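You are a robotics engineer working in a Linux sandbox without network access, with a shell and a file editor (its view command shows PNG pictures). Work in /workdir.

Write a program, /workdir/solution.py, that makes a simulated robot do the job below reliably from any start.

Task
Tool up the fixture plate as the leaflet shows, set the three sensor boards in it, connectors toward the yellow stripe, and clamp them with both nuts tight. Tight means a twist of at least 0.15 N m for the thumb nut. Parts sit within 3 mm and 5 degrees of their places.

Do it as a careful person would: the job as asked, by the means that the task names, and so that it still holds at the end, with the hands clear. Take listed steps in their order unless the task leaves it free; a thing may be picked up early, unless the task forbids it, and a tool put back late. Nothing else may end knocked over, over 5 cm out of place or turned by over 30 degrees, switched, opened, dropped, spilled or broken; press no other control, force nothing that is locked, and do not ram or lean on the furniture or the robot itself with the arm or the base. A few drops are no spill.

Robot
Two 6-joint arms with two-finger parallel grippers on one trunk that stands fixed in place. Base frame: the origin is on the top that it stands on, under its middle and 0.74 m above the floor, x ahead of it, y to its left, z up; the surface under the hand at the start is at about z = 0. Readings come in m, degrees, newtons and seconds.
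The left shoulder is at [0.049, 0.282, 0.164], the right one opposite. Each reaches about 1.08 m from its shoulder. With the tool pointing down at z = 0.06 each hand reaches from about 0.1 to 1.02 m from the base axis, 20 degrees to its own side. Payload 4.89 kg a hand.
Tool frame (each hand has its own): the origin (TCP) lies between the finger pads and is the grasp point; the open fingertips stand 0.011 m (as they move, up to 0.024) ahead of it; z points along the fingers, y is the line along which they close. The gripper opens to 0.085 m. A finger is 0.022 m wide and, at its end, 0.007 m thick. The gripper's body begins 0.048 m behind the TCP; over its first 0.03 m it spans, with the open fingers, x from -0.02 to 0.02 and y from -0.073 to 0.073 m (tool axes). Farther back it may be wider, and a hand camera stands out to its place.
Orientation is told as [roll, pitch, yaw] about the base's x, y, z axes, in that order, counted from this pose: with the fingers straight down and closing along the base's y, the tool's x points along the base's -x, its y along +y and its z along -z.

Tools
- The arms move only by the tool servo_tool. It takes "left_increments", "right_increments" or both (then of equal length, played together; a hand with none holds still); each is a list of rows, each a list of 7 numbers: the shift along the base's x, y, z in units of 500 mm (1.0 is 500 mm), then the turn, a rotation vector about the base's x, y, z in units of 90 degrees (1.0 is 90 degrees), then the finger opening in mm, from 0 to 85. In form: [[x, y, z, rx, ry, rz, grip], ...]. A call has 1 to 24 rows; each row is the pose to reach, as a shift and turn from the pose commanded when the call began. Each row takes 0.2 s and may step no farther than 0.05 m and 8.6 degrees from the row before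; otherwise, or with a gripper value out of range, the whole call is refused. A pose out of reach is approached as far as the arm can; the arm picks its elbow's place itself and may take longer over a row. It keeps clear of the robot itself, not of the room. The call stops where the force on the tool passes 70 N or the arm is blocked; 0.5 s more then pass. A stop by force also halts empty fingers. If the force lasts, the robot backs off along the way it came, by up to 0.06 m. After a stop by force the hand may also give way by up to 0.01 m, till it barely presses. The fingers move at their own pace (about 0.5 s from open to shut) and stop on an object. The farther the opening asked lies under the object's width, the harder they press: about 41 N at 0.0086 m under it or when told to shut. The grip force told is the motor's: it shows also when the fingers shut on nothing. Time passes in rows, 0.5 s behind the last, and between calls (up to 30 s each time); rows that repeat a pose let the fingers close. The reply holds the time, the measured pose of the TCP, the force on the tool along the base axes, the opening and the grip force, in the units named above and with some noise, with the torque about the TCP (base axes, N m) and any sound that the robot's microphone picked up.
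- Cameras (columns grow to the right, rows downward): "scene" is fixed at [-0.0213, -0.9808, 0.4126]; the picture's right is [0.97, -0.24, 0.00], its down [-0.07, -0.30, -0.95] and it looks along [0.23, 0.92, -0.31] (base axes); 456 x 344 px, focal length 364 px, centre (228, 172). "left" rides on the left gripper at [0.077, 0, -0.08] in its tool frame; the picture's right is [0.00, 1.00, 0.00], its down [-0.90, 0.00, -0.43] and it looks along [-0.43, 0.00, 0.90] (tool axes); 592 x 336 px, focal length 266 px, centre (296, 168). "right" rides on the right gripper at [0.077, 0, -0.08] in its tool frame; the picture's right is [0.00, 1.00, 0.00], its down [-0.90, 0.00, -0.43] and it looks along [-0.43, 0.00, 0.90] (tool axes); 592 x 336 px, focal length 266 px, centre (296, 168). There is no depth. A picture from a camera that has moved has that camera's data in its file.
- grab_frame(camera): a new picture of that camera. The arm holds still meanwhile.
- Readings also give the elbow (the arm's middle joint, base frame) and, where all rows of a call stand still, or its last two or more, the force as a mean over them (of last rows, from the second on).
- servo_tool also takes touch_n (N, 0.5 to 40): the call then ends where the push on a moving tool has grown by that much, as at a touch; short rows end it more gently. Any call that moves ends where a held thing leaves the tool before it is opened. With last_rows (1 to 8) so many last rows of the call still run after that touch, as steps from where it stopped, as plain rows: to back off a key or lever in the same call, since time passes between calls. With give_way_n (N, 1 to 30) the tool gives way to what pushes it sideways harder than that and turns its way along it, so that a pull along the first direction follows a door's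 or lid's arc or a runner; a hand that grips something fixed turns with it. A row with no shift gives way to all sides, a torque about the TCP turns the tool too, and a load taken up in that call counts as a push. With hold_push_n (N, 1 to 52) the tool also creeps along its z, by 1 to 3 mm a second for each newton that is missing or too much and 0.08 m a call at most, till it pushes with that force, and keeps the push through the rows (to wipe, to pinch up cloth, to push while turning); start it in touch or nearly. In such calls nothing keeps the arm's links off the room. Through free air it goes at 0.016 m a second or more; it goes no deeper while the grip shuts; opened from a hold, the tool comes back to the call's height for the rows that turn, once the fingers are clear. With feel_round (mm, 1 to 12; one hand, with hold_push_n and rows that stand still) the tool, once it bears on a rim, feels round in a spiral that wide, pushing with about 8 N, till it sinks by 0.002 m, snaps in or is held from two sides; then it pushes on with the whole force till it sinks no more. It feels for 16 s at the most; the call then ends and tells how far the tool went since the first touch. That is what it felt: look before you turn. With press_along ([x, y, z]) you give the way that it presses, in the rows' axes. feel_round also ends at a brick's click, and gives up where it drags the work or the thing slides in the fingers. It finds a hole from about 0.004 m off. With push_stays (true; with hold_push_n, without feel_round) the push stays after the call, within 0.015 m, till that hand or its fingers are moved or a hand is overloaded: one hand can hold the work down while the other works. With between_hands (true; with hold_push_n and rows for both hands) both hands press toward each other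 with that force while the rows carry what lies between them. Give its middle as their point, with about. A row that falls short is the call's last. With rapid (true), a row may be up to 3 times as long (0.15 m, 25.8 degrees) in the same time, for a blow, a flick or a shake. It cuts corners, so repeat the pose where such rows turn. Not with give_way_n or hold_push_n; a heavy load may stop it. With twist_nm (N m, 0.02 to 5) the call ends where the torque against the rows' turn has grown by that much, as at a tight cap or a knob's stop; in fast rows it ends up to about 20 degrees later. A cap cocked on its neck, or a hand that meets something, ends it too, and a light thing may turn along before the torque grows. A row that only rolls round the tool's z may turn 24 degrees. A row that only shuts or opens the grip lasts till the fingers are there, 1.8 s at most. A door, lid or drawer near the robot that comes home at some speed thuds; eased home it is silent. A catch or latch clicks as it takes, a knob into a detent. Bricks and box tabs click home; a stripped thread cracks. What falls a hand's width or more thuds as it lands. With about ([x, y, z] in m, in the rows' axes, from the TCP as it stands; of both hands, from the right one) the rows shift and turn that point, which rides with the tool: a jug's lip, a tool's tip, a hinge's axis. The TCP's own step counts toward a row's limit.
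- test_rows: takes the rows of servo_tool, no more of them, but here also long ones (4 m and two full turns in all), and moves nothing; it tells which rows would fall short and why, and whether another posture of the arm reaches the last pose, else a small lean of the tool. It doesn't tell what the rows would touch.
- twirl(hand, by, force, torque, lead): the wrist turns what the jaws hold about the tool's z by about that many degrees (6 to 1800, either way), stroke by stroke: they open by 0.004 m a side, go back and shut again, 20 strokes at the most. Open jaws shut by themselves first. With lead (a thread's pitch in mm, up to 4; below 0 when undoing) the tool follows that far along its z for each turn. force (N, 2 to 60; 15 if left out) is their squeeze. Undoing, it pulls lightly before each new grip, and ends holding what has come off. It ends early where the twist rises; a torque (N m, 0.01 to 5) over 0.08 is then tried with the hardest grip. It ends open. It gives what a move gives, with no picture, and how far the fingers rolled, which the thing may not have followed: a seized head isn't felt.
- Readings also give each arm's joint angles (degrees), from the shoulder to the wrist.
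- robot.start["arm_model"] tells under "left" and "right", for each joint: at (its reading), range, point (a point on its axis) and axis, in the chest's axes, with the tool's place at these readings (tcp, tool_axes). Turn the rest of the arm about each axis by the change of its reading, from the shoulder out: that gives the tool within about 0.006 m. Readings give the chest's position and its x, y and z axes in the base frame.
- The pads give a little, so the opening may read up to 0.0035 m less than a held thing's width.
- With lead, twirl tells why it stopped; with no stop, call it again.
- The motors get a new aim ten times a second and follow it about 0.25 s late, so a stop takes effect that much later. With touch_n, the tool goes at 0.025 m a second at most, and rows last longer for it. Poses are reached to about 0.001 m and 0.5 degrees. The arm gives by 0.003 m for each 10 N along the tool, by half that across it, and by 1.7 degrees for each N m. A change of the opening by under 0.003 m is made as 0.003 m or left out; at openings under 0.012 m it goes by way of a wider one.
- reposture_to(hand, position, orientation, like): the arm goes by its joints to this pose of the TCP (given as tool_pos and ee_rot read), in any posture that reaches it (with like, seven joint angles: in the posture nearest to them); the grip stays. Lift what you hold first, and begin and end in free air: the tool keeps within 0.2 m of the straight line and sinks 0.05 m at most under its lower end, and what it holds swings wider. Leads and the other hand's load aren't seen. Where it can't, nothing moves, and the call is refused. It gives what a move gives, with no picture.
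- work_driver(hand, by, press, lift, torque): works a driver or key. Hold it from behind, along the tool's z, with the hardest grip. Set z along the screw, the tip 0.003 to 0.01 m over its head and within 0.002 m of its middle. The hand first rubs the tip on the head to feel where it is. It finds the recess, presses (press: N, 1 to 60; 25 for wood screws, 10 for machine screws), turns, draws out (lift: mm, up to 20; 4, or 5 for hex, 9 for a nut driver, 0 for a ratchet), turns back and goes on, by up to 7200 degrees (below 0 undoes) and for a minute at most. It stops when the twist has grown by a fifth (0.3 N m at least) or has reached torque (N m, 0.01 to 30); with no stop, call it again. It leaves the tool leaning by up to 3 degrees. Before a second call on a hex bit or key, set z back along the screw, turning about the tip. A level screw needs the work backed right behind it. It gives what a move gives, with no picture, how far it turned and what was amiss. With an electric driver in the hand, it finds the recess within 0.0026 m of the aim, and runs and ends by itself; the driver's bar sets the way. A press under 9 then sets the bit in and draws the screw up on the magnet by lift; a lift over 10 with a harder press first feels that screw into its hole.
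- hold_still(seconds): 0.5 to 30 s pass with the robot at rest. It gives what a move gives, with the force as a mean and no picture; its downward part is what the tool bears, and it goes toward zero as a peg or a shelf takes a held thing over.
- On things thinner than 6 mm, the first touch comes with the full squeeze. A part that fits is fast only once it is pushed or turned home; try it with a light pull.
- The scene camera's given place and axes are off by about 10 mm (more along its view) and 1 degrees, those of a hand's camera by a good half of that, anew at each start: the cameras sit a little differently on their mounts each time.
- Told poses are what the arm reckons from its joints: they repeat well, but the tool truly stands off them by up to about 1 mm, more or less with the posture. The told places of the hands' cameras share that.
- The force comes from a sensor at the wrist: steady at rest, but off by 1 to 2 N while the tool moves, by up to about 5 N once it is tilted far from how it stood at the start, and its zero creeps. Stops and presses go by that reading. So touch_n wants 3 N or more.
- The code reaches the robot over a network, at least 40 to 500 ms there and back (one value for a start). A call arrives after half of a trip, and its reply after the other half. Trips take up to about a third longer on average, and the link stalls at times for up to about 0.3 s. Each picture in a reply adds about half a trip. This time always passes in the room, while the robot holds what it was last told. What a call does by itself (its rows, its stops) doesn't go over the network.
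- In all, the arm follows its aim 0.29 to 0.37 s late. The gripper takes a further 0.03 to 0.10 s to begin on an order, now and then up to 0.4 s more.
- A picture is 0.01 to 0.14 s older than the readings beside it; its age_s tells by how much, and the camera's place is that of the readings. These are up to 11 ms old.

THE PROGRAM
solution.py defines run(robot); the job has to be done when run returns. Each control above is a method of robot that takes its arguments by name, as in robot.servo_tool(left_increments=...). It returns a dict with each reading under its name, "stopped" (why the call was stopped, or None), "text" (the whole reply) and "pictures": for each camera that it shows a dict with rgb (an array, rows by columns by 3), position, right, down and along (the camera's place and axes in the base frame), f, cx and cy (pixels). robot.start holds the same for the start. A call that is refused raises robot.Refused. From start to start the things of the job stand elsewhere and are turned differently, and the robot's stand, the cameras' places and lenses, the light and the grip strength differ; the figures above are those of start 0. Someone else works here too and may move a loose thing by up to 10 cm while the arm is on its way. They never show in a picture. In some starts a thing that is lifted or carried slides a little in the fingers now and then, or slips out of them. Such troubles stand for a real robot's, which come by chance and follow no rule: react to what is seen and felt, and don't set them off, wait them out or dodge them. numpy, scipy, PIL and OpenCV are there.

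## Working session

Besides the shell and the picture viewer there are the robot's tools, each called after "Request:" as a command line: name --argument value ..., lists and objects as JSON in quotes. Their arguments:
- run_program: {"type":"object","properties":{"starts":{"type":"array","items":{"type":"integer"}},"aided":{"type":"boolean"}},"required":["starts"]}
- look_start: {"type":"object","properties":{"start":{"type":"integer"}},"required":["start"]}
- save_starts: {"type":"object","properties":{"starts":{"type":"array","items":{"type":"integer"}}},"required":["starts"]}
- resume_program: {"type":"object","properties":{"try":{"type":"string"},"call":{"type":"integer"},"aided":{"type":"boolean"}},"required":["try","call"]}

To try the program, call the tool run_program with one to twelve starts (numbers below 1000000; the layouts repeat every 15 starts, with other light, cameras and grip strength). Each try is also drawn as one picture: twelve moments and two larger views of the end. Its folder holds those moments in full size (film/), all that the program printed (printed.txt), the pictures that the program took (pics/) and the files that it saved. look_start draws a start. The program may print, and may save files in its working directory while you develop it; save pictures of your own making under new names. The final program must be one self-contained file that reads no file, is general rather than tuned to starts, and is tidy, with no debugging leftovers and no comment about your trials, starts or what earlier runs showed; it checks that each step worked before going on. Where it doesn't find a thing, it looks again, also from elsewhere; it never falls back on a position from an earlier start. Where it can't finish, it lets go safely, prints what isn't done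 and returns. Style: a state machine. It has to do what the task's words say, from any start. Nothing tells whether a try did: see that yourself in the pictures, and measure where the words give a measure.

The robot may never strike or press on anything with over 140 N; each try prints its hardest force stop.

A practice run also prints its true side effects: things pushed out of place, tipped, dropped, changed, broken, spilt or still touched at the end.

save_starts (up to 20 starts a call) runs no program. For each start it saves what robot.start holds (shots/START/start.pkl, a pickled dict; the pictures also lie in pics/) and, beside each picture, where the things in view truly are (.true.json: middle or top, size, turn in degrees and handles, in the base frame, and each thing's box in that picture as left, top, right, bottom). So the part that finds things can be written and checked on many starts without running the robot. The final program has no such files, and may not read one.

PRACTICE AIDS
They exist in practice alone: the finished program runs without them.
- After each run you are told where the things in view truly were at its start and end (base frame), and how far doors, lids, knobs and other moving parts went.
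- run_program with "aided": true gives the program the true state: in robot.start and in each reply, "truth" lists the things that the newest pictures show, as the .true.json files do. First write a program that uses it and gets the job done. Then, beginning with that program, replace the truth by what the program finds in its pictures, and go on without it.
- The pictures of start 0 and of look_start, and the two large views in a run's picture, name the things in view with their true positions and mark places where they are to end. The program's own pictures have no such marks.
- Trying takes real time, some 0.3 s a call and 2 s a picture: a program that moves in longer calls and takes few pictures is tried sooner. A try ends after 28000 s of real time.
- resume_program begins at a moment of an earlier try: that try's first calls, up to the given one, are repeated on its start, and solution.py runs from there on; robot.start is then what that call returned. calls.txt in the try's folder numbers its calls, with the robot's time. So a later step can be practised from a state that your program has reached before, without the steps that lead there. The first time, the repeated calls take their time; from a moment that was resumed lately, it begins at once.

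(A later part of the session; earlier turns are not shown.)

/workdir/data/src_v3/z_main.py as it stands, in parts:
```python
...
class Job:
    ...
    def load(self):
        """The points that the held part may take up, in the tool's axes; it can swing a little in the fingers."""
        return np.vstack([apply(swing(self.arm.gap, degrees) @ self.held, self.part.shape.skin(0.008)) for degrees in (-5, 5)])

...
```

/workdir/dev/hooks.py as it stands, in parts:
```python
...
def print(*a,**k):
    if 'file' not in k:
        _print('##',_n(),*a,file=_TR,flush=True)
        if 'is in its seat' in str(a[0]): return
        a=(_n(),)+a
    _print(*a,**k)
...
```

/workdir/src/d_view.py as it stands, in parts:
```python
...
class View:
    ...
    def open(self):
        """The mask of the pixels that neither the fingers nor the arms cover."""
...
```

```bash
cd /workdir; cat src/a_head* src/b_kin* src/e_arm* src/g_route*
```

```text
"""Tools up the fixture plate as the leaflet shows and clamps three sensor boards in it.

Lengths are in metres and angles in degrees unless a name says otherwise. A pose is a
4 x 4 matrix. Parts have their origin in the middle of their underside.
"""
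import collections
import functools
import heapq
import itertools
import math

import cv2
import numpy as np
from scipy.spatial.transform import Rotation

MM = 0.001
UP = np.array([0.0, 0.0, 1.0])


# --------------------------------------------------------------------------------------
# Poses
# --------------------------------------------------------------------------------------

def pose(position=(0.0, 0.0, 0.0), rotation=None):
    result = np.eye(4)
    result[:3, 3] = position
    if rotation is not None:
        result[:3, :3] = rotation
    return result


def turn(axis, degrees):
    """A turn about 'x', 'y' or 'z' as a pose."""
    i, j = {"x": (1, 2), "y": (2, 0), "z": (0, 1)}[axis]
    c, s = math.cos(math.radians(degrees)), math.sin(math.radians(degrees))
    result = np.eye(4)
    result[i, i], result[i, j], result[j, i], result[j, j] = c, -s, s, c
    return result


def flat(x, y, z=0.0, yaw=0.0):
    return pose((x, y, z)) @ turn("z", yaw)


def raised(frame, height):
    return pose((0.0, 0.0, height)) @ frame


def backed(tool, length):
    """A pose of the tool drawn back along its fingers."""
    return tool @ pose((0.0, 0.0, -length))


def inverse(frame):
    return pose(-frame[:3, :3].T @ frame[:3, 3], frame[:3, :3].T)


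def apply(frame, points):
    return np.asarray(points) @ frame[:3, :3].T + frame[:3, 3]


def nudged(frame, step):
    """The pose shifted by step[:3] and turned about its origin by step[3:] (radians)."""
    return pose(frame[:3, 3] + step[:3], cv2.Rodrigues(np.asarray(step[3:], float))[0] @ frame[:3, :3])


def difference(frame, start):
    """The step that nudges start onto frame."""
    spin = Rotation.from_matrix(frame[:3, :3] @ start[:3, :3].T).as_rotvec()
    return np.concatenate([frame[:3, 3] - start[:3, 3], spin])


def distance(a, b):
    return float(np.linalg.norm(a[:3, 3] - b[:3, 3]))


def angle_between(a, b):
    return math.degrees(np.linalg.norm(difference(a, b)[3:]))


def yaw_of(frame):
    return math.degrees(math.atan2(frame[1, 0] - frame[0, 1], frame[0, 0] + frame[1, 1]))


def tilt_of(frame):
    return math.degrees(math.acos(np.clip(frame[2, 2], -1.0, 1.0)))


def wrap(degrees, period=360.0):
    return (degrees + period / 2) % period - period / 2


def unit(vectors):
    vectors = np.asarray(vectors, float)
    return vectors / np.maximum(np.linalg.norm(vectors, axis=-1, keepdims=True), 1e-12)


def some_of(rows, most):
    """At most so many of the rows, evenly spread, with the first and the last."""
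    return np.asarray(rows)[np.unique(np.linspace(0, len(rows) - 1, most).round().astype(int))]


def spread(shift, lean, spin=None):
    """Standard deviations of a pose: shift (one or three values), lean and spin (degrees)."""
    angles = np.radians([lean, lean, lean if spin is None else spin])
    return np.concatenate([np.broadcast_to(shift, 3), angles])


DOWN = turn("y", 180.0)


def lean_of(tool):
    """How far a tool is from pointing down."""
    return tilt_of(tool @ DOWN)


def hand_pose(position, yaw=0.0, pitch=0.0, roll=0.0):
    """The tool pointing down; a positive pitch swings its camera up and over it."""
    return pose(position) @ turn("z", yaw) @ turn("y", pitch) @ turn("x", roll) @ DOWN


# --------------------------------------------------------------------------------------
# The arms: joints and bulk
# --------------------------------------------------------------------------------------

class Kinematics:
    """One arm with its elbow up. The left arm is worked out as the mirror of a right one."""

    def __init__(self, start, side):
        model = start["arm_model"][side]
        self.mirror = np.diag([1.0, -1.0 if side == "left" else 1.0, 1.0, 1.0])
        chest = np.array(start["chest position"])
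        points = (np.array(model["point"]) + chest) @ self.mirror[:3, :3]
        axes = np.array(model["axis"]) @ self.mirror[:3, :3]
        tcp = (np.array(model["tcp"]) + chest) @ self.mirror[:3, :3]
        across = axes[1]
        self.base = points[0]
        self.upper = np.linalg.norm(np.cross(points[3] - points[1], across))
        self.fore = np.linalg.norm(np.cross(points[4] - points[3], across))
        self.offset = abs((points[5] - points[0]) @ across)
        self.wrist = abs((points[6] - points[5]) @ axes[5])
        self.hand = abs((tcp - points[5]) @ axes[6])
        self.limits = np.delete(np.array(model["range"]), 2, axis=0)

    def joints(self, tool):
        """The six joint angles for a pose of the tool, or None where it is out of reach."""
        tool = self.mirror @ tool @ self.mirror
        x, z = tool[:3, 0], tool[:3, 2]
        centre = tool[:3, 3] - self.hand * z - self.base
        radius = math.hypot(centre[0], centre[1])
        if radius < self.offset + 0.012:
            return None
        swing = math.atan2(centre[1], centre[0]) - math.asin(self.offset / radius)
        ahead = np.array([math.cos(swing), math.sin(swing), 0.0])
        across = np.array([-ahead[1], ahead[0], 0.0])
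        if abs(z @ across) > 0.95:
            return None
        link = unit(np.cross(z, across))
        out, up = (centre - self.wrist * link) @ ahead, (centre - self.wrist * link)[2]
        bend = (out ** 2 + up ** 2 - self.upper ** 2 - self.fore ** 2) / (2 * self.upper * self.fore)
        if abs(bend) > 0.985:
            return None
        elbow = math.acos(bend)
        lift = math.atan2(out, up) - math.atan2(self.fore * math.sin(elbow), self.upper + self.fore * bend)
        nod = lift + elbow - math.atan2(-link[2], link @ ahead)
        roll = math.atan2(-x @ np.cross(z, link), -x @ link)
        angles = np.degrees([swing, lift, elbow, nod, math.pi / 2 - math.asin(z @ across), roll])
        inside = (angles > self.limits[:, 0] + 2.0) & (angles < self.limits[:, 1] - 2.0)
        return angles if inside.all() else None

    def frames(self, angles):
        """For rows of joint angles: the arm's own directions, its joints' places, the tool poses."""
        q = np.radians(np.atleast_2d(angles))
        sin, cos = (lambda a: np.sin(a)[:, None]), (lambda a: np.cos(a)[:, None])
        ahead = np.stack([np.cos(q[:, 0]), np.sin(q[:, 0]), 0 * q[:, 0]], axis=1)
        across = np.cross(UP, ahead)
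        elbow = self.base + self.upper * (ahead * sin(q[:, 1]) + UP * cos(q[:, 1]))
        wrist = elbow + self.fore * (ahead * sin(q[:, 1] + q[:, 2]) + UP * cos(q[:, 1] + q[:, 2]))
        nod = q[:, 1] + q[:, 2] - q[:, 3]
        link = ahead * cos(nod) - UP * sin(nod)
        z = -np.cross(link, across) * sin(q[:, 4]) + across * cos(q[:, 4])
        x = -link * cos(q[:, 5]) - np.cross(z, link) * sin(q[:, 5])
        centre = wrist + self.offset * across + self.wrist * link
        tools = np.tile(np.eye(4), (len(q), 1, 1))
        tools[:, :3] = np.stack([x, np.cross(z, x), z, centre + self.hand * z], axis=2)
        return across, link, elbow, wrist, centre, self.mirror @ tools @ self.mirror

    def tools(self, angles):
        return self.frames(angles)[-1]

    def balls(self, angles):
        """Balls that fill the links: centres (rows, balls, 3), radii, and each ball's link.

        Links: 0 foot, 1 shoulder, 2 upper arm, 3 forearm, 4 wrist, 5 flange, 6 gripper, 7 camera.
        """
        across, link, elbow, wrist, centre, tools = self.frames(angles)
        base = np.broadcast_to(self.base, across.shape)
        x, y, z, tcp = np.moveaxis(self.mirror[:3, :3] @ tools[:, :3], 2, 0)
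        side = self.offset * across
        rods = [(0, base - 0.10 * UP, base + 0.02 * UP, 0.060, 5),
                (1, base + 0.038 * across, base + 0.158 * across, 0.060, 5),
                (2, base + 0.138 * across, elbow + 0.138 * across, 0.050, 14),
                (3, elbow + 0.027 * across, elbow + 0.147 * across, 0.056, 4),
                (3, elbow + 0.007 * across, wrist + 0.007 * across, 0.040, 14),
                (4, wrist - 0.013 * across, wrist + side, 0.041, 6),
                (4, wrist + side - 0.01 * link, centre, 0.041, 5),
                (5, centre - 0.02 * z, centre + 0.10 * z, 0.041, 6),
                (6, tcp - 0.12 * z, tcp - 0.08 * z, 0.045, 2),
                (6, tcp - 0.06 * z - 0.045 * y, tcp - 0.06 * z + 0.045 * y, 0.028, 2),
                (6, tcp - 0.01 * z - 0.045 * y, tcp - 0.01 * z + 0.045 * y, 0.018, 2),
                (7, tcp - 0.095 * z + 0.07 * x, tcp, 0.030, 1)]
        centres = [a + (b - a) * t for _, a, b, _, n in rods for t in np.linspace(0, 1, n)]
        radii = np.array([rod[3] for rod in rods for _ in range(rod[4])])
        links = np.array([rod[0] for rod in rods for _ in range(rod[4])])
        return np.stack(centres, axis=1) @ self.mirror[:3, :3], radii, links



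# --------------------------------------------------------------------------------------
# Moving a hand
# --------------------------------------------------------------------------------------

def straight(start, target, stride, twist=7.5):
    """Poses from start (left out) to target, at most stride and twist apart."""
    step = difference(target, start)
    count = max(1, math.ceil(np.linalg.norm(step[:3]) / stride), math.ceil(angle_between(target, start) / twist))
    return [nudged(start, step * (k + 1) / count) for k in range(count)]


class Arm:
    """One arm: its latest readings, the pose that it was last told to hold (its aim), and its load.

    The load is the points, in the tool's axes, that a held part may take up.
    """

    ROWS = 20

    def __init__(self, robot, side):
        self.robot, self.side = robot, side
        self.sign = 1.0 if side == "left" else -1.0
        self.kinematics = Kinematics(robot.start, side)
        self.note(robot.start)
        self.opening = min(self.gap, 0.085)
        picture = robot.start["pictures"][side]
        axes = Rotation.from_matrix(np.column_stack([picture[k] for k in ("right", "down", "along")]))
        self.mount = inverse(self.tool) @ pose(picture["position"], axes.as_matrix())
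        self.table_colour = np.median(np.reshape(picture["rgb"], (-1, 3)), axis=0).astype(np.float32) + 1.0
        self.rest = hand_pose((-0.28, 0.68 * self.sign, 0.42), 140 * self.sign)
        self.other, self.plate, self.load = None, None, None

    def note(self, reply):
        """Takes the readings from a reply; the aim is then taken to be the measured pose."""
        def reading(name):
            return np.array(reply[f"{self.side}_{name}"], float)

        lean = Rotation.from_euler("xyz", reading("ee_rot"), degrees=True).as_matrix()
        self.tool = pose(reading("tool_pos"), lean) @ DOWN
        self.angles = np.delete(reading("joint angles"), 2)
        self.force, self.torque = reading("ft_force"), reading("ft_torque")
        self.gap, self.squeeze = float(reading("finger_gap")), float(reading("grasp_force"))
        self.stopped = reply.get("stopped") or next((key for key in reply if "out of reach" in key), None)
        self.aim, self.doubt = self.tool, 1.0
        return reply

    def rows(self, targets):
        steps = np.array([difference(target, self.aim) for target in targets])
        for before, step in zip(steps, steps[1:]):
            other_way = step[3:] - 2 * math.pi * unit(step[3:])
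            if np.linalg.norm(other_way - before[3:]) < np.linalg.norm(step[3:] - before[3:]):
                step[3:] = other_way
        steps *= [2.0] * 3 + [2 / math.pi] * 3
        return {f"{self.side}_increments": [step.tolist() + [self.opening / MM] for step in steps]}

    def reaches(self, targets):
        """Whether the robot says that it can pass through the poses."""
        try:
            reply = self.robot.test_rows(**self.rows(some_of(targets, 24)))
        except self.robot.Refused:
            return False
        return not any("fall short" in key for key in reply)

    def follow(self, targets, **options):
        """Goes through poses that lie a row apart; returns False if a call was stopped."""
        for first in range(0, len(targets), self.ROWS):
            batch, start, doubt = targets[first:first + self.ROWS], self.aim, self.doubt
            self.note(self.robot.servo_tool(**self.rows(batch), **options))
            if self.stopped and "touch_n" in options:
                way = difference(batch[-1], start)
                share = difference(self.tool, start)[:3] @ way[:3] / max(way[:3] @ way[:3], 1e-12)
                self.aim = nudged(start, share * way)
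            elif not self.stopped and "hold_push_n" not in options:
                free = not options and distance(batch[-1], start) > 5 * MM
                gain = doubt / (doubt + 1.0) if free else 0.0
                self.aim = nudged(batch[-1], gain * difference(self.tool, batch[-1]))
                self.doubt = doubt * (1.0 - gain) + 0.01
            elif not self.stopped:
                self.doubt = 20.0
            if self.stopped:
                return False
        return True

    def move(self, target, stride=0.03, **options):
        return self.follow(straight(self.aim, target, stride), **options)

    def grip(self, opening):
        self.opening = float(np.clip(opening, 0.0, 0.085))
        return self.follow([self.aim])

    def spans(self, width):
        """Whether the fingers stand as they do on something of that width."""
        return -0.005 < self.gap - width < 0.003

    def withdraw(self, opening, length):
        """Opens the hand and draws it back along its fingers."""
        self.load, self.opening = None, opening
        self.follow([raised(self.aim, 0.5 * MM)] * 4)
        self.move(backed(self.aim, length), 0.015)

    def bulk(self, at_rest=False):
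        """The balls that fill the arm, as Kinematics.balls gives them; the load counts as link 8."""
        centres, radii, links = self.kinematics.balls(self.kinematics.joints(self.rest) if at_rest else self.angles)
        load = np.zeros((0, 3)) if at_rest or self.load is None else apply(self.tool, some_of(self.load, 40))
        return np.vstack([centres[0], load]), np.append(radii, [0.01] * len(load)), np.append(links, [8] * len(load))

    def look(self):
        picture = self.robot.grab_frame(camera=self.side)["pictures"][self.side]
        centres, radii, links = self.bulk()
        far_centres, far_radii, _ = self.other.bulk()
        bulk = np.vstack([centres[links < 4], far_centres]), np.concatenate([radii[links < 4], far_radii])
        return View(picture, self, self.tool, self.gap, bulk)

    def viewing(self, point, reach, yaw, pitch, row=0.12):
        """The tool pose that has a point at that reach from the camera, above the picture's middle."""
        tool = hand_pose((0, 0, 0), yaw, pitch)
        return pose(np.asarray(point) - apply(tool @ self.mount, reach * unit([0.0, -row, 1.0]))) @ tool


# --------------------------------------------------------------------------------------
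# Ways through free air
# --------------------------------------------------------------------------------------

MAST = np.array([(0.0, 0.0, z) for z in np.arange(0.0, 0.21, 0.04)] + [(-0.02, 0.0, 0.26), (-0.04, 0.0, 0.32)])
LEAST_ROOM, AMPLE_ROOM, WAY_MARGIN, CEILING = 0.025, 0.07, 0.012, 0.42
# Places by which a way may lead: x, y toward the arm's own side, and the hand's yaw.
DETOURS = ((0.36, 0.12, 0), (0.52, 0.40, 0), (0.30, -0.10, -45), (0.40, 0.70, 45))


def carried(tools, points):
    """Points in the tool's axes, taken to each of the tool poses."""
    tools = np.asarray(tools)
    return points @ tools[:, :3, :3].transpose(0, 2, 1) + tools[:, None, :3, 3]


def room_for(arm, tools, relief, other_at_rest=False):
    """For each pose: how far the arm stays from the robot's own bulk and from the ends of its reach.

    It is 0 where the arm cannot take the pose. The points of a load need less room than the arm.
    """
    angles, rooms = [arm.kinematics.joints(tool) for tool in tools], np.zeros(len(tools))
    able = [k for k, q in enumerate(angles) if q is not None]
    if not able:
        return rooms
    angles = np.array([angles[k] for k in able])
    centres, radii, links = arm.kinematics.balls(angles)
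    far_centres, far_radii, far_links = arm.other.bulk(other_at_rest)

    def gap(places, sizes, other_places, other_sizes):
        apart = np.linalg.norm(places[:, :, None] - other_places[..., None, :, :], axis=-1)
        return (apart - np.reshape(sizes, (-1, 1)) - other_sizes).min(axis=(1, 2))

    def balls(first, last=7):
        chosen = (links >= first) & (links <= last)
        return centres[:, chosen], radii[chosen]

    gaps = [gap(*balls(4), *balls(0, 2)), gap(*balls(7), *balls(3, 3)) + 0.01,
            gap(*balls(2), far_centres, far_radii) + 0.005, gap(*balls(3), MAST, 0.0),
            LEAST_ROOM + np.minimum(0.004 * (158.0 - angles[:, 2]), 0.002 * (angles[:, 2] - 12.0))]
    if arm.load is not None:
        points = carried(tools, some_of(arm.load, 40))[able]
        gaps += [gap(points, 0.0, *bulk) + 0.015 for bulk in (balls(1, 3), (far_centres[far_links > 0], far_radii[far_links > 0]))]
    rooms[able] = np.min(gaps, axis=0) * relief.clears(balls(4, 5)[0] - 0.03 * UP, 0.04, 0.02)
    return rooms


def hand_clears(tools, opening, relief, margin, above=None, load=None):
    """For each pose: whether the hand, and the points of what it holds, keep clear of the relief."""
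    fingers = finger_shape(round(opening / MM)).skin(0.004 if margin < 0.005 else 0.008)
    points = fingers if load is None else np.vstack([fingers, load])
    return (relief.clears(carried(tools, points), margin, above)
            & relief.clears(carried(tools, PALM.skin(0.012)), max(margin, WAY_MARGIN)))


def sweep(arm, start, goal):
    """Poses along which the joints turn evenly while the height changes evenly, or None."""
    first, last = arm.kinematics.joints(start), arm.kinematics.joints(goal)
    if first is None or last is None:
        return None
    count = 2 + math.ceil(max(np.abs(last - first).max() / 4.0, distance(start, goal) / 0.015))
    tools = arm.kinematics.tools(np.linspace(first, last, count))
    tools[:, 2, 3] = np.linspace(start[2, 3], goal[2, 3], count)
    tools[0], tools[-1] = start, goal
    return list(tools)


def climb(arm, tool, opening, relief):
    """Poses that lead up from a pose, veering off where straight up would be tight for the arm."""
    poses, veers = [tool], [pose(0.02 * turn("z", yaw)[:3, 0]) for yaw in range(0, 360, 45)]
    while poses[-1][2, 3] < CEILING:
        options = [raised(poses[-1], 0.015)]
        rooms = room_for(arm, options, relief)
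        if rooms[0] < AMPLE_ROOM:
            aside = [veer @ options[0] for veer in veers]
            clear = hand_clears(aside, opening, relief, WAY_MARGIN, load=arm.load)
            options, rooms = options + aside, np.append(rooms, (room_for(arm, aside, relief) - 0.003) * clear)
        if rooms.max() < LEAST_ROOM:
            break
        poses.append(options[rooms.argmax()])
    return poses


def routes(arm, start, goal, opening, relief):
    """Yields clear ways from start to goal, the lowest first, each with its room and as legs."""
    def up_to(poses, height):
        return poses[:1 + sum(tool[2, 3] < height - 0.005 for tool in poses)]

    def clear(tools):
        return tools is not None and hand_clears(tools, opening, relief, WAY_MARGIN, load=arm.load).all()

    climbs = [climb(arm, tool, opening, relief) for tool in (start, goal)]
    lowest = min(start[2, 3], goal[2, 3])
    for detour in [[]] + [[hand_pose((x, y * arm.sign, 0.0), yaw * arm.sign)] for x, y, yaw in DETOURS]:
        for height in np.arange(max(lowest, 0.14), CEILING, 0.06) if detour else np.arange(lowest, max(lowest + MM, CEILING), 0.015):
            up, down = (up_to(poses, height) for poses in climbs)
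            stops = [up[-1], *(raised(tool, height) for tool in detour), down[-1]]
            if not clear(stops):
                continue
            across = [sweep(arm, a, b) for a, b in zip(stops, stops[1:])]
            if all(map(clear, across)):
                legs = [up, *across, down[::-1]]
                room = room_for(arm, [tool for leg in legs for tool in leg[::2]][1:], relief).min()
                if room >= LEAST_ROOM:
                    yield room, legs


def rows_along(start, legs, stride):
    """The legs thinned out to rows, with a pause at each corner."""
    rows = [start]
    for leg in legs:
        if distance(leg[-1], rows[-1]) < MM and angle_between(leg[-1], rows[-1]) < 1.0 and leg is not legs[-1]:
            continue
        if len(rows) > 1:
            rows.append(rows[-1])
        for tool, following in zip(leg, leg[1:] + [None]):
            if following is None or distance(following, rows[-1]) > stride or angle_between(following, rows[-1]) > 7.5:
                rows += straight(rows[-1], tool, stride)
    return rows[1:]


def travel(arm, goal, relief):
    """Takes the hand to a pose; returns False if there is no way or the move was stopped."""
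    for room, legs in itertools.islice(routes(arm, arm.aim, goal, max(arm.gap, arm.opening), relief), 8):
        rows = rows_along(arm.aim, legs, 0.045 if arm.load is None else 0.03)
        if room >= AMPLE_ROOM or arm.reaches(rows):
            return arm.follow(rows + [goal])
    return False
```

```bash
cd /workdir; cat dev/tr.py; ls runs/037_start5; python3 dev/tr.py 037_start5 1060 1120 | cut -c1-220; sed -n 1070,1120p runs/037_start5/calls.txt | cut -c1-200
```

```text
"""tr.py run first last: the trace between two calls, short"""
import sys,glob,re
d=sorted(glob.glob('/workdir/runs/'+sys.argv[1]+'*'))[0]; a,b=int(sys.argv[2]),int(sys.argv[3]) if len(sys.argv)>3 else 10**6
for l in open(d+'/trace.txt'):
    n=int(l.replace('##','').split()[0]); l=l.rstrip()
    if a<=n<=b and not re.search(r'sits True|(choose|approach|release|verify|dropped|inspect|audit)\s*$',l): print(re.sub(r'stopped in row \d+ \(\w+ hand\):?','stop',l).replace('the force on the tool changed by as much as was asked','').split('; the commanded')[0][:300])
cal.pkl
calls.txt
film
film.png
log.pkl
pics
printed.txt
solution.py
trace.txt
1060 screw_down  gap 38.4 F [-0.2 -0.7  0.4] the twist at the wrist rose to the torque asked for
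## 1062 A nut is in its seat.
1064 audit 1.1s
1066     lower [0.4 -0.1 0.5|-0.0 0.2 0.2] [-0.2 -0.6  1.5]
1074     lower [0.2 0.3 0.1|-0.1 -0.0 0.0] [-0.1 -0.3  0.9]
## 1082 A nut is not tight.
1082 retighten
1097     sightings 5 views 13/0.77 (304.6 -3.6 71.3|y-0.0 t0.3) | 13/0.76 (303.8 -3.3 71.5|y3.0 t3.1) | 11/0.49 (314.5 -4.9 77.7|y-11.9 t45.3) | 10/0.47 (297.5 -9.9 79.0|y-140.3 t44.1)
## 1097 A nut is in its seat.
1097 examine 5.7s nut(304.6 -3.6 71.3|y158.7 t0.3)
1097       truth e[-0. -1. -2.] t0
1099     lower [0.5 -0.4 -0.0|0.0 0.2 -0.2] [ 0.  -0.6  0.8]
1107     lower [0.1 0.6 -0.6|0.1 -0.2 0.3] [ 0.3 -1.3  1.2]
1111 retighten
## 1115 The job is done.
1115 finish
1070 3645.6 s servo_tool
1071 3647.3 s servo_tool
1072 3650.6 s servo_tool
1073 3654.2 s servo_tool
1074 3724.6 s twirl
1075 3789.6 s twirl
1076 3853.3 s twirl
1077 3941.2 s twirl
1078 4003.4 s twirl
1079 4075.4 s twirl
1080 4077.1 s servo_tool
1081 4078.8 s servo_tool
1082 4081.4 s servo_tool
1083 4081.7 s grab_frame
1084 4086.9 s servo_tool
1085 4091.8 s servo_tool
1086 4092.8 s servo_tool
1087 4093.1 s grab_frame
1088 4098.3 s servo_tool
1089 4100.0 s servo_tool
1090 4100.2 s grab_frame
1091 4102.8 s servo_tool
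1092 4103.1 s grab_frame
1093 4108.3 s servo_tool
1094 4113.1 s servo_tool
1095 4115.8 s servo_tool
1096 4116.1 s grab_frame
1097 4124.4 s servo_tool
1098 4127.9 s servo_tool
1099 4197.1 s twirl
1100 4267.3 s twirl
1101 4341.9 s twirl
1102 4367.6 s twirl
1103 4369.3 s servo_tool
1104 4370.9 s servo_tool
1105 4374.3 s servo_tool
1106 4377.7 s servo_tool
1107 4446.4 s twirl
1108 4500.8 s twirl
1109 4502.5 s servo_tool
1110 4504.2 s servo_tool
1111 4509.1 s servo_tool
1112 4514.0 s servo_tool
1113 4518.9 s servo_tool
1114 4521.8 s servo_tool
```

```bash
cd /workdir; cat dev/rec.py; cat dev/hooks.py | head -120; python3 - <<'E'
import pickle
log=pickle.load(open('runs/037_start5/log.pkl','rb'))
print(type(log),len(log))
print(type(log[5]), log[5].keys() if isinstance(log[5],dict) else [type(x) for x in log[5]])
E
```

```text
import pickle as _pk, traceback as _tb
class _Rec:
    def __init__(s, robot):
        s._r=robot; s.start=robot.start; s.Refused=robot.Refused; s.log=[('start',{},robot.start)]
    def __getattr__(s, name):
        f=getattr(s._r,name)
        def call(**kw):
            try: r=f(**kw)
            except s.Refused as e:
                s.log.append((name,kw,{'refused':str(e)})); print('REFUSED',name,e); raise
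            s.log.append((name,kw,r)); return r
        return call
_run=run
def run(robot):
    rec=_Rec(robot)
    try: _run(rec)
    finally: _pk.dump(rec.log,open('log.pkl','wb'))

import time as _time, pickle as _pickle
np.set_printoptions(precision=2,suppress=True,linewidth=200)
def fmt(T): return '(%.1f %.1f %.1f|y%.1f t%.1f)'%(*(T[:3,3]*1000),yaw_of(T),tilt_of(T))
def _d(a,b):
    d=difference(a,b); return '[%.1f %.1f %.1f|%.1f %.1f %.1f]'%(*(d[:3]*1000),*np.degrees(d[3:]))
_TR=open('trace.txt','w'); _JOB=[]
def _n():
    return len(getattr(_JOB[0].robot,'log',[])) if _JOB else 0
def trace(*a): print(_n(),*a,file=_TR,flush=True)
_print=print
def print(*a,**k):
    if 'file' not in k:
        _print('##',_n(),*a,file=_TR,flush=True)
        if 'is in its seat' in str(a[0]): return
        a=(_n(),)+a
    _print(*a,**k)
def _state(name):
    f=getattr(Job,name)
    @functools.wraps(f)
    def g(self):
        if not _JOB: _JOB.append(self)
        t=_time.process_time(); r=f(self); t=_time.process_time()-t; s=''
        if name=='choose' and r.__name__ in('approach','inspect') and self.pick and self.pick.part is self.part:
            p,q=self.pick,self.goal; s='%s %s %s w%d o%d lean%d c%d+%d -> %s %s'%(p.part.kind,fmt(p.part.frame),p.arm.side,p.grip.width*1000,p.opening*1000,tilt_of(p.frame@p.grip.tool@DOWN),p.cost,q.cost,'SEAT' if q.seat else 'ASIDE',fmt(q.frame))
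            if not q.seat and r.__name__=='approach': _print(_n(),s)
        if name in('grasp','carry','insert','screw_down','set_down','hand_over'): s='gap %.1f F %s %s'%(self.arm.gap*1000,self.arm.force,self.arm.stopped or '')
        if name=='search': s=' '.join('%s%s'%(p.kind,fmt(p.frame)) for p in self.leads)
        if name=='examine': s='dead end' if self.dead_ends else '%s%s'%(self.world.parts[-1].kind,fmt(self.world.parts[-1].frame)); _print(_n(),'examine',s)
        if name in('take_stock',): s=' '.join('%s%s'%(p.kind,fmt(p.frame)) for p in self.world.loose())
        if name=='take_stock': _pickle.dump(({a.side:a.mount for a in self.arms},{a.side:a.plate for a in self.arms}),open('cal.pkl','wb'))
        trace(name,'%.1fs'%t if t>1 else '',s); return r
    setattr(Job,name,g)
for _k in 'survey calibrate take_stock search examine inspect choose approach grasp carry insert release screw_down verify set_down hand_over put_aside dropped recover retighten audit finish'.split(): _state(_k)
_FITS=[]; _DEPTH=[]
_fi=Fit.__init__
def _fit_init(self,*a,**k):
    _fi(self,*a,**k); _FITS.append((self.support,self.count,self.frame)); del _FITS[:-40]
Fit.__init__=_fit_init
def _sup(frame=None):
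    c=[f for f in _FITS if frame is not None and np.allclose(f[2],frame,atol=1e-7)] or _FITS
    f=max(c,key=lambda f:f[0],default=(0,0)); return 'sup %.2f n %d'%f[:2]
def _wrapf(name,show):
    f=globals()[name]
    def g(*a,**k):
        _FITS.clear(); _DEPTH.append(1); r=f(*a,**k); _DEPTH.pop()
        if not _DEPTH: trace('   ',name,show(r,*a,**k))
        _FITS.clear(); return r
    globals()[name]=g
_wrapf('measure_loose',lambda r,w,p,v:'%d views %s %s'%(len(v),_sup(r),'NONE' if r is None else _d(r,p.frame)))
_wrapf('plate_offset',lambda r,w,v,l:'%s %s'%(_sup(),_d(r@w.plate,w.plate)))
_wrapf('measure_held',lambda r,p,h,v,height_known=False:'%s %s'%(_sup(v.tool@r),_d(r,h)))
_wrapf('sits',lambda r,w,p,pl,v:'%s %s %s'%(r,_sup(),_d(max(_FITS,key=lambda f:f[0])[2],pl)))
_lower=Job.lower
def _low(self,target,*a,**k):
    r=_lower(self,target,*a,**k); trace('    lower',_d(self.arm.tool,target),self.arm.force,(self.arm.stopped or '')[:30]); return r
Job.lower=_low

_follow=Arm.follow
def _fol(self,targets,**o):
    a=self.tool; r=_follow(self,targets,**o)
    if 'feel_round' in o: trace('    feel',_d(self.tool,a),self.force,{k:v for k,v in self.robot.log[-1][2].items() if not k.startswith(('left','right','chest')) and k not in('text','truth','pictures')})
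    return r
Arm.follow=_fol

_sg=Locator.sightings
def _sgs(self,area,*a):
    r=_sg(self,area,*a); trace('    sightings',len(self.views),'views',' | '.join('%.0f/%.2f %s'%(q.evidence,q.agreement,fmt(q.frame)) for q in r[:4])); return r
Locator.sightings=_sgs
_tt=Job.thread_takes
def _tts(self):
    r=_tt(self); trace('    thread',r,[ (x[2][self.arm.side+'_tool_pos'][2],x[2][self.arm.side+'_ft_force'][2]) for x in self.robot.log[-5:]]); return r
Job.thread_takes=_tts
<class 'list'> 1115
<class 'tuple'> [<class 'str'>, <class 'dict'>, <class 'dict'>]
```

```bash
cd /workdir; python3 - <<'E'
import pickle
log=pickle.load(open('runs/037_start5/log.pkl','rb'))
for i in list(range(1020,1115)):
    n,kw,r=log[i]
    if n=='grab_frame': continue
    extra={k:v for k,v in r.items() if not k.startswith(('left_','right_','chest')) and k not in('text','truth','pictures','time_s')}
    if n=='twirl' or i>1107:
        side=kw.get('hand') or ('left' if 'left_increments' in kw else 'right')
        print(i,n,side,r['time_s'],r[side+'_tool_pos'],r[side+'_ee_rot'],r[side+'_joint angles'],r[side+'_finger_gap'],extra)
E
```

```text
1057 twirl right 3285.5 [0.3043, -0.0036, 0.1099] [0.8, 0.4, -106.4] [43.7, 6.5, 0.0, 120.5, 127.7, 90.5, 150.1] 0.0384 {'stopped': None, 'fingers rolled': 910.0, 'strokes': 6}
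1058 twirl right 3345.7 [0.3043, -0.0041, 0.1082] [0.6, -0.3, -106.5] [43.8, 6.9, 0.0, 120.1, 127.0, 90.7, 150.3] 0.0384 {'stopped': None, 'fingers rolled': 900.0, 'strokes': 6}
1059 twirl right 3394.6 [0.3042, -0.0034, 0.1066] [0.0, -0.9, -11.4] [43.9, 6.9, 0.0, 120.5, 128.0, 90.7, 55.3] 0.0384 {'stopped': 'the twist at the wrist rose to the torque asked for', 'fingers rolled': 419.0, 'strokes': 5}
1066 twirl right 3471.1 [0.3043, -0.2768, 0.1052] [0.0, -0.2, 94.5] [1.9, -26.5, 0.0, 146.7, 120.2, 89.8, -92.6] 0.0396 {'stopped': None, 'fingers rolled': 491.0, 'strokes': 8}
1067 twirl right 3546.2 [0.3044, -0.2763, 0.1037] [0.0, -0.3, 91.7] [1.9, -26.3, 0.0, 146.9, 120.5, 89.7, -89.8] 0.0384 {'stopped': None, 'fingers rolled': 782.0, 'strokes': 9}
1068 twirl right 3617.4 [0.3044, -0.2769, 0.0999] [-0.1, 0.2, 24.8] [2.2, -25.6, 0.0, 147.1, 121.3, 90.2, -22.6] 0.0384 {'stopped': None, 'fingers rolled': 667.0, 'strokes': 9}
1069 twirl right 3643.9 [0.3046, -0.2772, 0.099] [-0.1, 0.1, -6.3] [2.2, -25.5, 0.0, 147.3, 121.7, 90.1, 8.5] 0.0384 {'stopped': 'the twist at the wrist rose to the torque asked for', 'fingers rolled': 212.0, 'strokes': 4}
1074 twirl right 3724.6 [0.3047, -0.0033, 0.1053] [-0.2, -0.4, -108.6] [43.5, 7.4, 0.0, 119.9, 126.8, 90.0, 152.1] 0.0389 {'stopped': None, 'fingers rolled': 1040.0, 'strokes': 7}
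1075 twirl right 3789.6 [0.3039, -0.0036, 0.1045] [-0.2, -0.4, -106.7] [43.5, 7.4, 0.0, 120.1, 127.0, 90.1, 150.2] 0.0384 {'stopped': None, 'fingers rolled': 900.0, 'strokes': 6}
1076 twirl right 3853.3 [0.3042, -0.0034, 0.1008] [-0.2, 0.3, 10.6] [43.5, 7.7, 0.0, 120.4, 127.8, 90.0, 32.8] 0.0384 {'stopped': None, 'fingers rolled': 663.0, 'strokes': 6}
1077 twirl right 3941.2 [0.3041, -0.0036, 0.0964] [-0.2, 0.7, 8.9] [43.4, 8.2, 0.0, 120.5, 128.0, 89.8, 34.5] 0.0379 {'stopped': None, 'fingers rolled': 783.0, 'strokes': 9}
1078 twirl right 4003.4 [0.3049, -0.0023, 0.0969] [-0.4, -0.5, -110.9] [43.5, 8.3, 0.0, 120.3, 128.0, 89.9, 154.4] 0.0376 {'stopped': None, 'fingers rolled': 840.0, 'strokes': 7}
1079 twirl right 4075.4 [0.3043, -0.0037, 0.0964] [0.1, 1.1, 5.5] [43.1, 8.1, 0.0, 120.5, 127.8, 89.3, 37.6] 0.0379 {'stopped': None, 'fingers rolled': 664.0, 'strokes': 8}
1099 twirl right 4197.1 [0.3045, -0.277, 0.1051] [0.0, -0.1, 86.0] [2.1, -26.4, 0.0, 146.7, 120.2, 89.9, -84.0] 0.0384 {'stopped': None, 'fingers rolled': 485.0, 'strokes': 8}
1100 twirl right 4267.3 [0.3051, -0.2756, 0.1031] [-0.6, 0.2, -144.8] [1.8, -26.1, 0.0, 146.8, 120.6, 89.4, 146.6] 0.0389 {'stopped': None, 'fingers rolled': 770.0, 'strokes': 9}
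1101 twirl right 4341.9 [0.3043, -0.2773, 0.0994] [0.2, 0.3, -39.9] [1.7, -25.9, 0.0, 147.4, 121.4, 89.6, 41.6] 0.0391 {'stopped': None, 'fingers rolled': 676.0, 'strokes': 8}
1102 twirl right 4367.6 [0.3044, -0.2773, 0.099] [0.4, 0.1, -11.3] [1.7, -25.9, 0.0, 147.5, 121.6, 89.6, 12.9] 0.0384 {'stopped': 'the twist at the wrist rose to the torque asked for', 'fingers rolled': 152.0, 'strokes': 4}
1107 twirl right 4446.4 [0.3048, -0.0034, 0.1004] [-0.1, 0.0, 6.5] [43.5, 7.7, 0.0, 120.6, 128.2, 90.1, 37.0] 0.0391 {'stopped': None, 'fingers rolled': 803.0, 'strokes': 8}
1108 twirl right 4500.8 [0.3051, -0.0031, 0.0985] [-0.2, -0.3, 33.2] [43.6, 7.8, 0.0, 120.8, 128.9, 90.2, 10.4] 0.0384 {'stopped': 'the twist at the wrist rose to the torque asked for', 'fingers rolled': 333.0, 'strokes': 8}
1109 servo_tool right 4502.5 [0.3053, -0.0032, 0.0996] [-0.2, -0.3, 33.2] [43.6, 7.7, 0.0, 120.7, 128.7, 90.2, 10.4] 0.0352 {'stopped': None, "right joints allow a turn about the tool's z of": [160.0, -180.0]}
1110 servo_tool right 4504.2 [0.305, -0.0034, 0.1492] [-0.2, -0.3, 33.2] [43.6, 3.4, 0.0, 116.9, 120.5, 90.2, 10.4] 0.0352 {'stopped': None, "right joints allow a turn about the tool's z of": [160.0, -180.0]}
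1111 servo_tool right 4509.1 [0.5339, -0.355, 0.2741] [-0.1, 0.0, -10.6] [-8.4, -3.5, 0.0, 104.1, 100.6, 90.1, 2.2] 0.0352 {'stopped': None, "right joints allow a turn about the tool's z of": [170.0, -170.0]}
1112 servo_tool right 4514.0 [0.3164, -0.807, 0.3358] [0.0, -0.2, -65.4] [-73.2, -6.5, 0.0, 97.8, 91.5, 90.0, -7.8] 0.0352 {'stopped': None, "right joints allow a turn about the tool's z of": [180.0, -160.0]}
1113 servo_tool right 4518.9 [-0.1617, -0.799, 0.3984] [0.0, 0.1, -120.6] [-138.1, -9.4, 0.0, 91.0, 81.5, 90.0, -17.5] 0.0352 {'stopped': None, "right joints allow a turn about the tool's z of": [190.0, -150.0]}
1114 servo_tool right 4521.8 [-0.2798, -0.6797, 0.4199] [-0.1, -0.3, -139.9] [-160.9, -10.7, 0.0, 88.9, 78.5, 90.0, -20.9] 0.0352 {'stopped': None, "right joints allow a turn about the tool's z of": [190.0, -150.0]}
```

```bash
cd /workdir; python3 - <<'E'
import pickle,glob
for d in sorted(glob.glob('runs/03[3,7]_*')):
    log=pickle.load(open(d+'/log.pkl','rb'))
    print(d)
    for i,(n,kw,r) in enumerate(log):
        if n=='twirl':
            side=kw['hand']
            extra={k:v for k,v in r.items() if not k.startswith(('left_','right_','chest')) and k not in('text','truth','pictures','time_s')}
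            print('  ',i,side,round(r['time_s']-log[i-1][2].get('time_s',0)),r[side+'_tool_pos'][2],r[side+'_joint angles'][6],str(extra)[:200])
E
```

```text
runs/033_start40
   450 left 61 0.1094 -146.9 {'stopped': None, 'fingers rolled': 910.0, 'strokes': 6}
   451 left 60 0.1069 -146.8 {'stopped': None, 'fingers rolled': 900.0, 'strokes': 6}
   452 left 61 0.1053 112.6 {'stopped': 'the twist at the wrist rose to the torque asked for', 'fingers rolled': 467.0, 'strokes': 7}
   474 left 62 0.11 -147.8 {'stopped': None, 'fingers rolled': 940.0, 'strokes': 6}
   475 left 60 0.1065 -148.0 {'stopped': None, 'fingers rolled': 900.0, 'strokes': 6}
   476 left 61 0.1052 -149.3 {'stopped': None, 'fingers rolled': 406.0, 'strokes': 7}
   477 left 41 0.1044 25.1 {'stopped': 'the twist at the wrist rose to the torque asked for', 'fingers rolled': 182.0, 'strokes': 5}
   484 left 69 0.1047 83.9 {'stopped': None, 'fingers rolled': 422.0, 'strokes': 8}
   485 left 36 0.1021 18.2 {'stopped': 'the twist at the wrist rose to the torque asked for', 'fingers rolled': 242.0, 'strokes': 5}
   490 left 60 0.1036 -67.0 {'stopped': 'the twist at the wrist rose to the torque asked for', 'fingers rolled': 434.0, 'strokes': 8}
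runs/033_start41
   351 right 62 0.1091 148.3 {'stopped': None, 'fingers rolled': 920.0, 'strokes': 6}
   352 right 63 0.1061 147.6 {'stopped': None, 'fingers rolled': 900.0, 'strokes': 6}
   353 right 36 0.1048 -0.3 {'stopped': 'the twist at the wrist rose to the torque asked for', 'fingers rolled': 257.0, 'strokes': 4}
   395 right 61 0.1091 151.3 {'stopped': None, 'fingers rolled': 910.0, 'strokes': 6}
   396 right 62 0.1064 150.9 {'stopped': None, 'fingers rolled': 900.0, 'strokes': 6}
   397 right 36 0.1052 9.2 {'stopped': 'the twist at the wrist rose to the torque asked for', 'fingers rolled': 252.0, 'strokes': 4}
   404 right 12 0.1064 40.9 {'stopped': 'the twist at the wrist rose to the torque asked for', 'fingers rolled': 18.0, 'strokes': 2}
   409 right 12 0.1059 45.0 {'stopped': 'the twist at the wrist rose to the torque asked for', 'fingers rolled': 8.0, 'strokes': 2}
runs/033_start42
   504 left 62 0.1105 -150.1 {'stopped': None, 'fingers rolled': 970.0, 'strokes': 6}
   505 left 61 0.1084 -150.1 {'stopped': None, 'fingers rolled': 900.0, 'strokes': 6}
   506 left 33 0.1081 -7.2 {'stopped': 'the twist at the wrist rose to the torque asked for', 'fingers rolled': 202.0, 'strokes': 4}
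   524 left 62 0.109 -148.0 {'stopped': None, 'fingers rolled': 920.0, 'strokes': 6}
   525 left 61 0.1067 -148.3 {'stopped': None, 'fingers rolled': 900.0, 'strokes': 6}
   526 left 34 0.1059 0.0 {'stopped': 'the twist at the wrist rose to the torque asked for', 'fingers rolled': 253.0, 'strokes': 4}
   533 left 12 0.1063 20.6 {'stopped': 'the twist at the wrist rose to the torque asked for', 'fingers rolled': 8.0, 'strokes': 2}
   538 left 12 0.106 -9.5 {'stopped': 'the twist at the wrist rose to the torque asked for', 'fingers rolled': 18.0, 'strokes': 2}
runs/033_start43
   361 right 61 0.1091 149.6 {'stopped': None, 'fingers rolled': 910.0, 'strokes': 6}
   362 right 60 0.1062 150.3 {'stopped': None, 'fingers rolled': 900.0, 'strokes': 6}
   363 right 35 0.1051 -9.8 {'stopped': 'the twist at the wrist rose to the torque asked for', 'fingers rolled': 251.0, 'strokes': 4}
   389 left 64 0.1094 -147.3 {'stopped': None, 'fingers rolled': 960.0, 'strokes': 6}
   390 left 61 0.1085 -147.2 {'stopped': None, 'fingers rolled': 900.0, 'strokes': 6}
   391 left 34 0.108 -14.4 {'stopped': 'the twist at the wrist rose to the torque asked for', 'fingers rolled': 201.0, 'strokes': 4}
   398 left 12 0.1062 18.2 {'stopped': 'the twist at the wrist rose to the torque asked for', 'fingers rolled': 0.0, 'strokes': 2}
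   403 left 12 0.1066 13.7 {'stopped': 'the twist at the wrist rose to the torque asked for', 'fingers rolled': 8.0, 'strokes': 2}
runs/033_start44
   388 right 62 0.11 148.6 {'stopped': None, 'fingers rolled': 920.0, 'strokes': 6}
   389 right 62 0.1078 147.7 {'stopped': None, 'fingers rolled': 900.0, 'strokes': 6}
   390 right 35 0.1062 -0.7 {'stopped': 'the twist at the wrist rose to the torque asked for', 'fingers rolled': 252.0, 'strokes': 4}
   465 left 62 0.1091 -147.7 {'stopped': None, 'fingers rolled': 920.0, 'strokes': 6}
   466 left 61 0.1067 -148.1 {'stopped': None, 'fingers rolled': 900.0, 'strokes': 6}
   467 left 34 0.1057 -2.4 {'stopped': 'the twist at the wrist rose to the torque asked for', 'fingers rolled': 252.0, 'strokes': 4}
   474 left 52 0.1046 -50.1 {'stopped': 'the twist at the wrist rose to the torque asked for', 'fingers rolled': 433.0, 'strokes': 7}
   479 left 25 0.1059 26.0 {'stopped': 'the twist at the wrist rose to the torque asked for', 'fingers rolled': 121.0, 'strokes': 4}
runs/033_start45
   529 left 62 0.1103 -151.6 {'stopped': None, 'fingers rolled': 920.0, 'strokes': 6}
   530 left 60 0.1081 -151.9 {'stopped': None, 'fingers rolled': 900.0, 'strokes': 6}
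   531 left 33 0.107 14.2 {'stopped': 'the twist at the wrist rose to the torque asked for', 'fingers rolled': 229.0, 'strokes': 4}
   577 left 59 0.1086 -149.0 {'stopped': None, 'fingers rolled': 910.0, 'strokes': 6}
   578 left 61 0.1054 -150.0 {'stopped': None, 'fingers rolled': 900.0, 'strokes': 6}
   579 left 34 0.1048 5.0 {'stopped': 'the twist at the wrist rose to the torque asked for', 'fingers rolled': 255.0, 'strokes': 4}
   586 left 12 0.1064 13.0 {'stopped': 'the twist at the wrist rose to the torque asked for', 'fingers rolled': 9.0, 'strokes': 2}
   591 left 13 0.1067 2.2 {'stopped': 'the twist at the wrist rose to the torque asked for', 'fingers rolled': 0.0, 'strokes': 2}
runs/037_start4
   741 left 64 0.111 -152.0 {'stopped': None, 'fingers rolled': 970.0, 'strokes': 6}
   742 left 62 0.1096 -152.1 {'stopped': None, 'fingers rolled': 900.0, 'strokes': 6}
   743 left 35 0.1094 -6.2 {'stopped': 'the twist at the wrist rose to the torque asked for', 'fingers rolled': 199.0, 'strokes': 4}
   769 right 62 0.1089 155.1 {'stopped': None, 'fingers rolled': 960.0, 'strokes': 6}
   770 right 63 0.1055 154.1 {'stopped': None, 'fingers rolled': 900.0, 'strokes': 6}
   771 right 33 0.1042 18.1 {'stopped': 'the twist at the wrist rose to the torque asked for', 'fingers rolled': 199.0, 'strokes': 4}
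   778 right 13 0.107 38.6 {'stopped': 'the twist at the wrist rose to the torque asked for', 'fingers rolled': 19.0, 'strokes': 2}
   783 right 13 0.106 51.5 {'stopped': 'the twist at the wrist rose to the torque asked for', 'fingers rolled': 7.0, 'strokes': 2}
runs/037_start5
   992 right 61 0.1091 149.0 {'stopped': None, 'fingers rolled': 920.0, 'strokes': 6}
   993 right 61 0.1063 148.3 {'stopped': None, 'fingers rolled': 900.0, 'strokes': 6}
   994 right 56 0.1057 28.2 {'stopped': 'the twist at the wrist rose to the torque asked for', 'fingers rolled': 394.0, 'strokes': 6}
   1057 right 61 0.1099 150.1 {'stopped': None, 'fingers rolled': 910.0, 'strokes': 6}
   1058 right 60 0.1082 150.3 {'stopped': None, 'fingers rolled': 900.0, 'strokes': 6}
   1059 right 49 0.1066 55.3 {'stopped': 'the twist at the wrist rose to the torque asked for', 'fingers rolled': 419.0, 'strokes': 5}
   1066 right 64 0.1052 -92.6 {'stopped': None, 'fingers rolled': 491.0, 'strokes': 8}
   1067 right 75 0.1037 -89.8 {'stopped': None, 'fingers rolled': 782.0, 'strokes': 9}
   1068 right 71 0.0999 -22.6 {'stopped': None, 'fingers rolled': 667.0, 'strokes': 9}
   1069 right 26 0.099 8.5 {'stopped': 'the twist at the wrist rose to the torque asked for', 'fingers rolled': 212.0, 'strokes': 4}
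   1074 right 70 0.1053 152.1 {'stopped': None, 'fingers rolled': 1040.0, 'strokes': 7}
   1075 right 65 0.1045 150.2 {'stopped': None, 'fingers rolled': 900.0, 'strokes': 6}
   1076 right 64 0.1008 32.8 {'stopped': None, 'fingers rolled': 663.0, 'strokes': 6}
   1077 right 88 0.0964 34.5 {'stopped': None, 'fingers rolled': 783.0, 'strokes': 9}
   1078 right 62 0.0969 154.4 {'stopped': None, 'fingers rolled': 840.0, 'strokes': 7}
   1079 right 72 0.0964 37.6 {'stopped': None, 'fingers rolled': 664.0, 'strokes': 8}
   1099 right 69 0.1051 -84.0 {'stopped': None, 'fingers rolled': 485.0, 'strokes': 8}
   1100 right 70 0.1031 146.6 {'stopped': None, 'fingers rolled': 770.0, 'strokes': 9}
   1101 right 75 0.0994 41.6 {'stopped': None, 'fingers rolled': 676.0, 'strokes': 8}
   1102 right 26 0.099 12.9 {'stopped': 'the twist at the wrist rose to the torque asked for', 'fingers rolled': 152.0, 'strokes': 4}
   1107 right 69 0.1004 37.0 {'stopped': None, 'fingers rolled': 803.0, 'strokes': 8}
   1108 right 54 0.0985 10.4 {'stopped': 'the twist at the wrist rose to the torque asked for', 'fingers rolled': 333.0, 'strokes': 8}
runs/037_start6
   972 left 62 0.1091 -154.2 {'stopped': None, 'fingers rolled': 970.0, 'strokes': 6}
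   973 left 60 0.1056 -154.3 {'stopped': None, 'fingers rolled': 900.0, 'strokes': 6}
   974 left 33 0.1052 -6.2 {'stopped': 'the twist at the wrist rose to the torque asked for', 'fingers rolled': 203.0, 'strokes': 4}
   1042 right 60 0.1102 154.1 {'stopped': None, 'fingers rolled': 910.0, 'strokes': 6}
   1043 right 61 0.108 154.2 {'stopped': None, 'fingers rolled': 900.0, 'strokes': 6}
   1044 right 74 0.1055 -55.5 {'stopped': None, 'fingers rolled': 552.0, 'strokes': 8}
   1045 right 12 0.1054 -52.4 {'stopped': 'the twist at the wrist rose to the torque asked for', 'fingers rolled': 1.0, 'strokes': 2}
   1053 right 64 0.104 -108.7 {'stopped': 'the twist at the wrist rose to the torque asked for', 'fingers rolled': 569.0, 'strokes': 8}
   1058 right 68 0.1039 -81.9 {'stopped': None, 'fingers rolled': 476.0, 'strokes': 8}
   1059 right 71 0.1006 40.1 {'stopped': None, 'fingers rolled': 647.0, 'strokes': 9}
   1060 right 59 0.0978 102.6 {'stopped': None, 'fingers rolled': 466.0, 'strokes': 8}
   1061 right 12 0.0978 107.2 {'stopped': 'the twist at the wrist rose to the torque asked for', 'fingers rolled': 1.0, 'strokes': 2}
runs/037_start7
   845 right 60 0.1101 153.6 {'stopped': None, 'fingers rolled': 920.0, 'strokes': 6}
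   846 right 61 0.1083 153.6 {'stopped': None, 'fingers rolled': 900.0, 'strokes': 6}
   847 right 34 0.1074 -16.3 {'stopped': 'the twist at the wrist rose to the torque asked for', 'fingers rolled': 229.0, 'strokes': 4}
   854 right 63 0.1088 152.1 {'stopped': None, 'fingers rolled': 1030.0, 'strokes': 7}
   855 right 61 0.1065 152.7 {'stopped': None, 'fingers rolled': 900.0, 'strokes': 6}
   856 right 34 0.1052 -8.1 {'stopped': 'the twist at the wrist rose to the torque asked for', 'fingers rolled': 255.0, 'strokes': 4}
   861 right 12 0.1063 -7.9 {'stopped': 'the twist at the wrist rose to the torque asked for', 'fingers rolled': 0.0, 'strokes': 2}
runs/037_start8
   967 right 60 0.1084 149.0 {'stopped': None, 'fingers rolled': 920.0, 'strokes': 6}
   968 right 59 0.1062 148.6 {'stopped': None, 'fingers rolled': 900.0, 'strokes': 6}
   969 right 34 0.1047 -0.5 {'stopped': 'the twist at the wrist rose to the torque asked for', 'fingers rolled': 254.0, 'strokes': 4}
   995 left 60 0.1095 -153.4 {'stopped': None, 'fingers rolled': 910.0, 'strokes': 6}
   996 left 59 0.1061 -153.9 {'stopped': None, 'fingers rolled': 900.0, 'strokes': 6}
   997 left 34 0.1055 2.4 {'stopped': 'the twist at the wrist rose to the torque asked for', 'fingers rolled': 255.0, 'strokes': 4}
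   1004 left 12 0.1063 23.9 {'stopped': 'the twist at the wrist rose to the torque asked for', 'fingers rolled': 0.0, 'strokes': 2}
   1009 left 12 0.1058 28.0 {'stopped': 'the twist at the wrist rose to the torque asked for', 'fingers rolled': 1.0, 'strokes': 2}
runs/037_start9
   662 right 60 0.1093 152.7 {'stopped': None, 'fingers rolled': 910.0, 'strokes': 6}
   663 right 60 0.1075 152.8 {'stopped': None, 'fingers rolled': 900.0, 'strokes': 6}
   664 right 36 0.1071 20.0 {'stopped': 'the twist at the wrist rose to the torque asked for', 'fingers rolled': 252.0, 'strokes': 4}
   770 left 62 0.1087 -154.3 {'stopped': None, 'fingers rolled': 970.0, 'strokes': 6}
   771 left 63 0.1058 -154.2 {'stopped': None, 'fingers rolled': 900.0, 'strokes': 6}
   772 left 35 0.1049 35.2 {'stopped': 'the twist at the wrist rose to the torque asked for', 'fingers rolled': 226.0, 'strokes': 4}
   779 left 12 0.1062 4.4 {'stopped': 'the twist at the wrist rose to the torque asked for', 'fingers rolled': 0.0, 'strokes': 2}
   784 left 35 0.1047 -43.6 {'stopped': 'the twist at the wrist rose to the torque asked for', 'fingers rolled': 222.0, 'strokes': 5}
```

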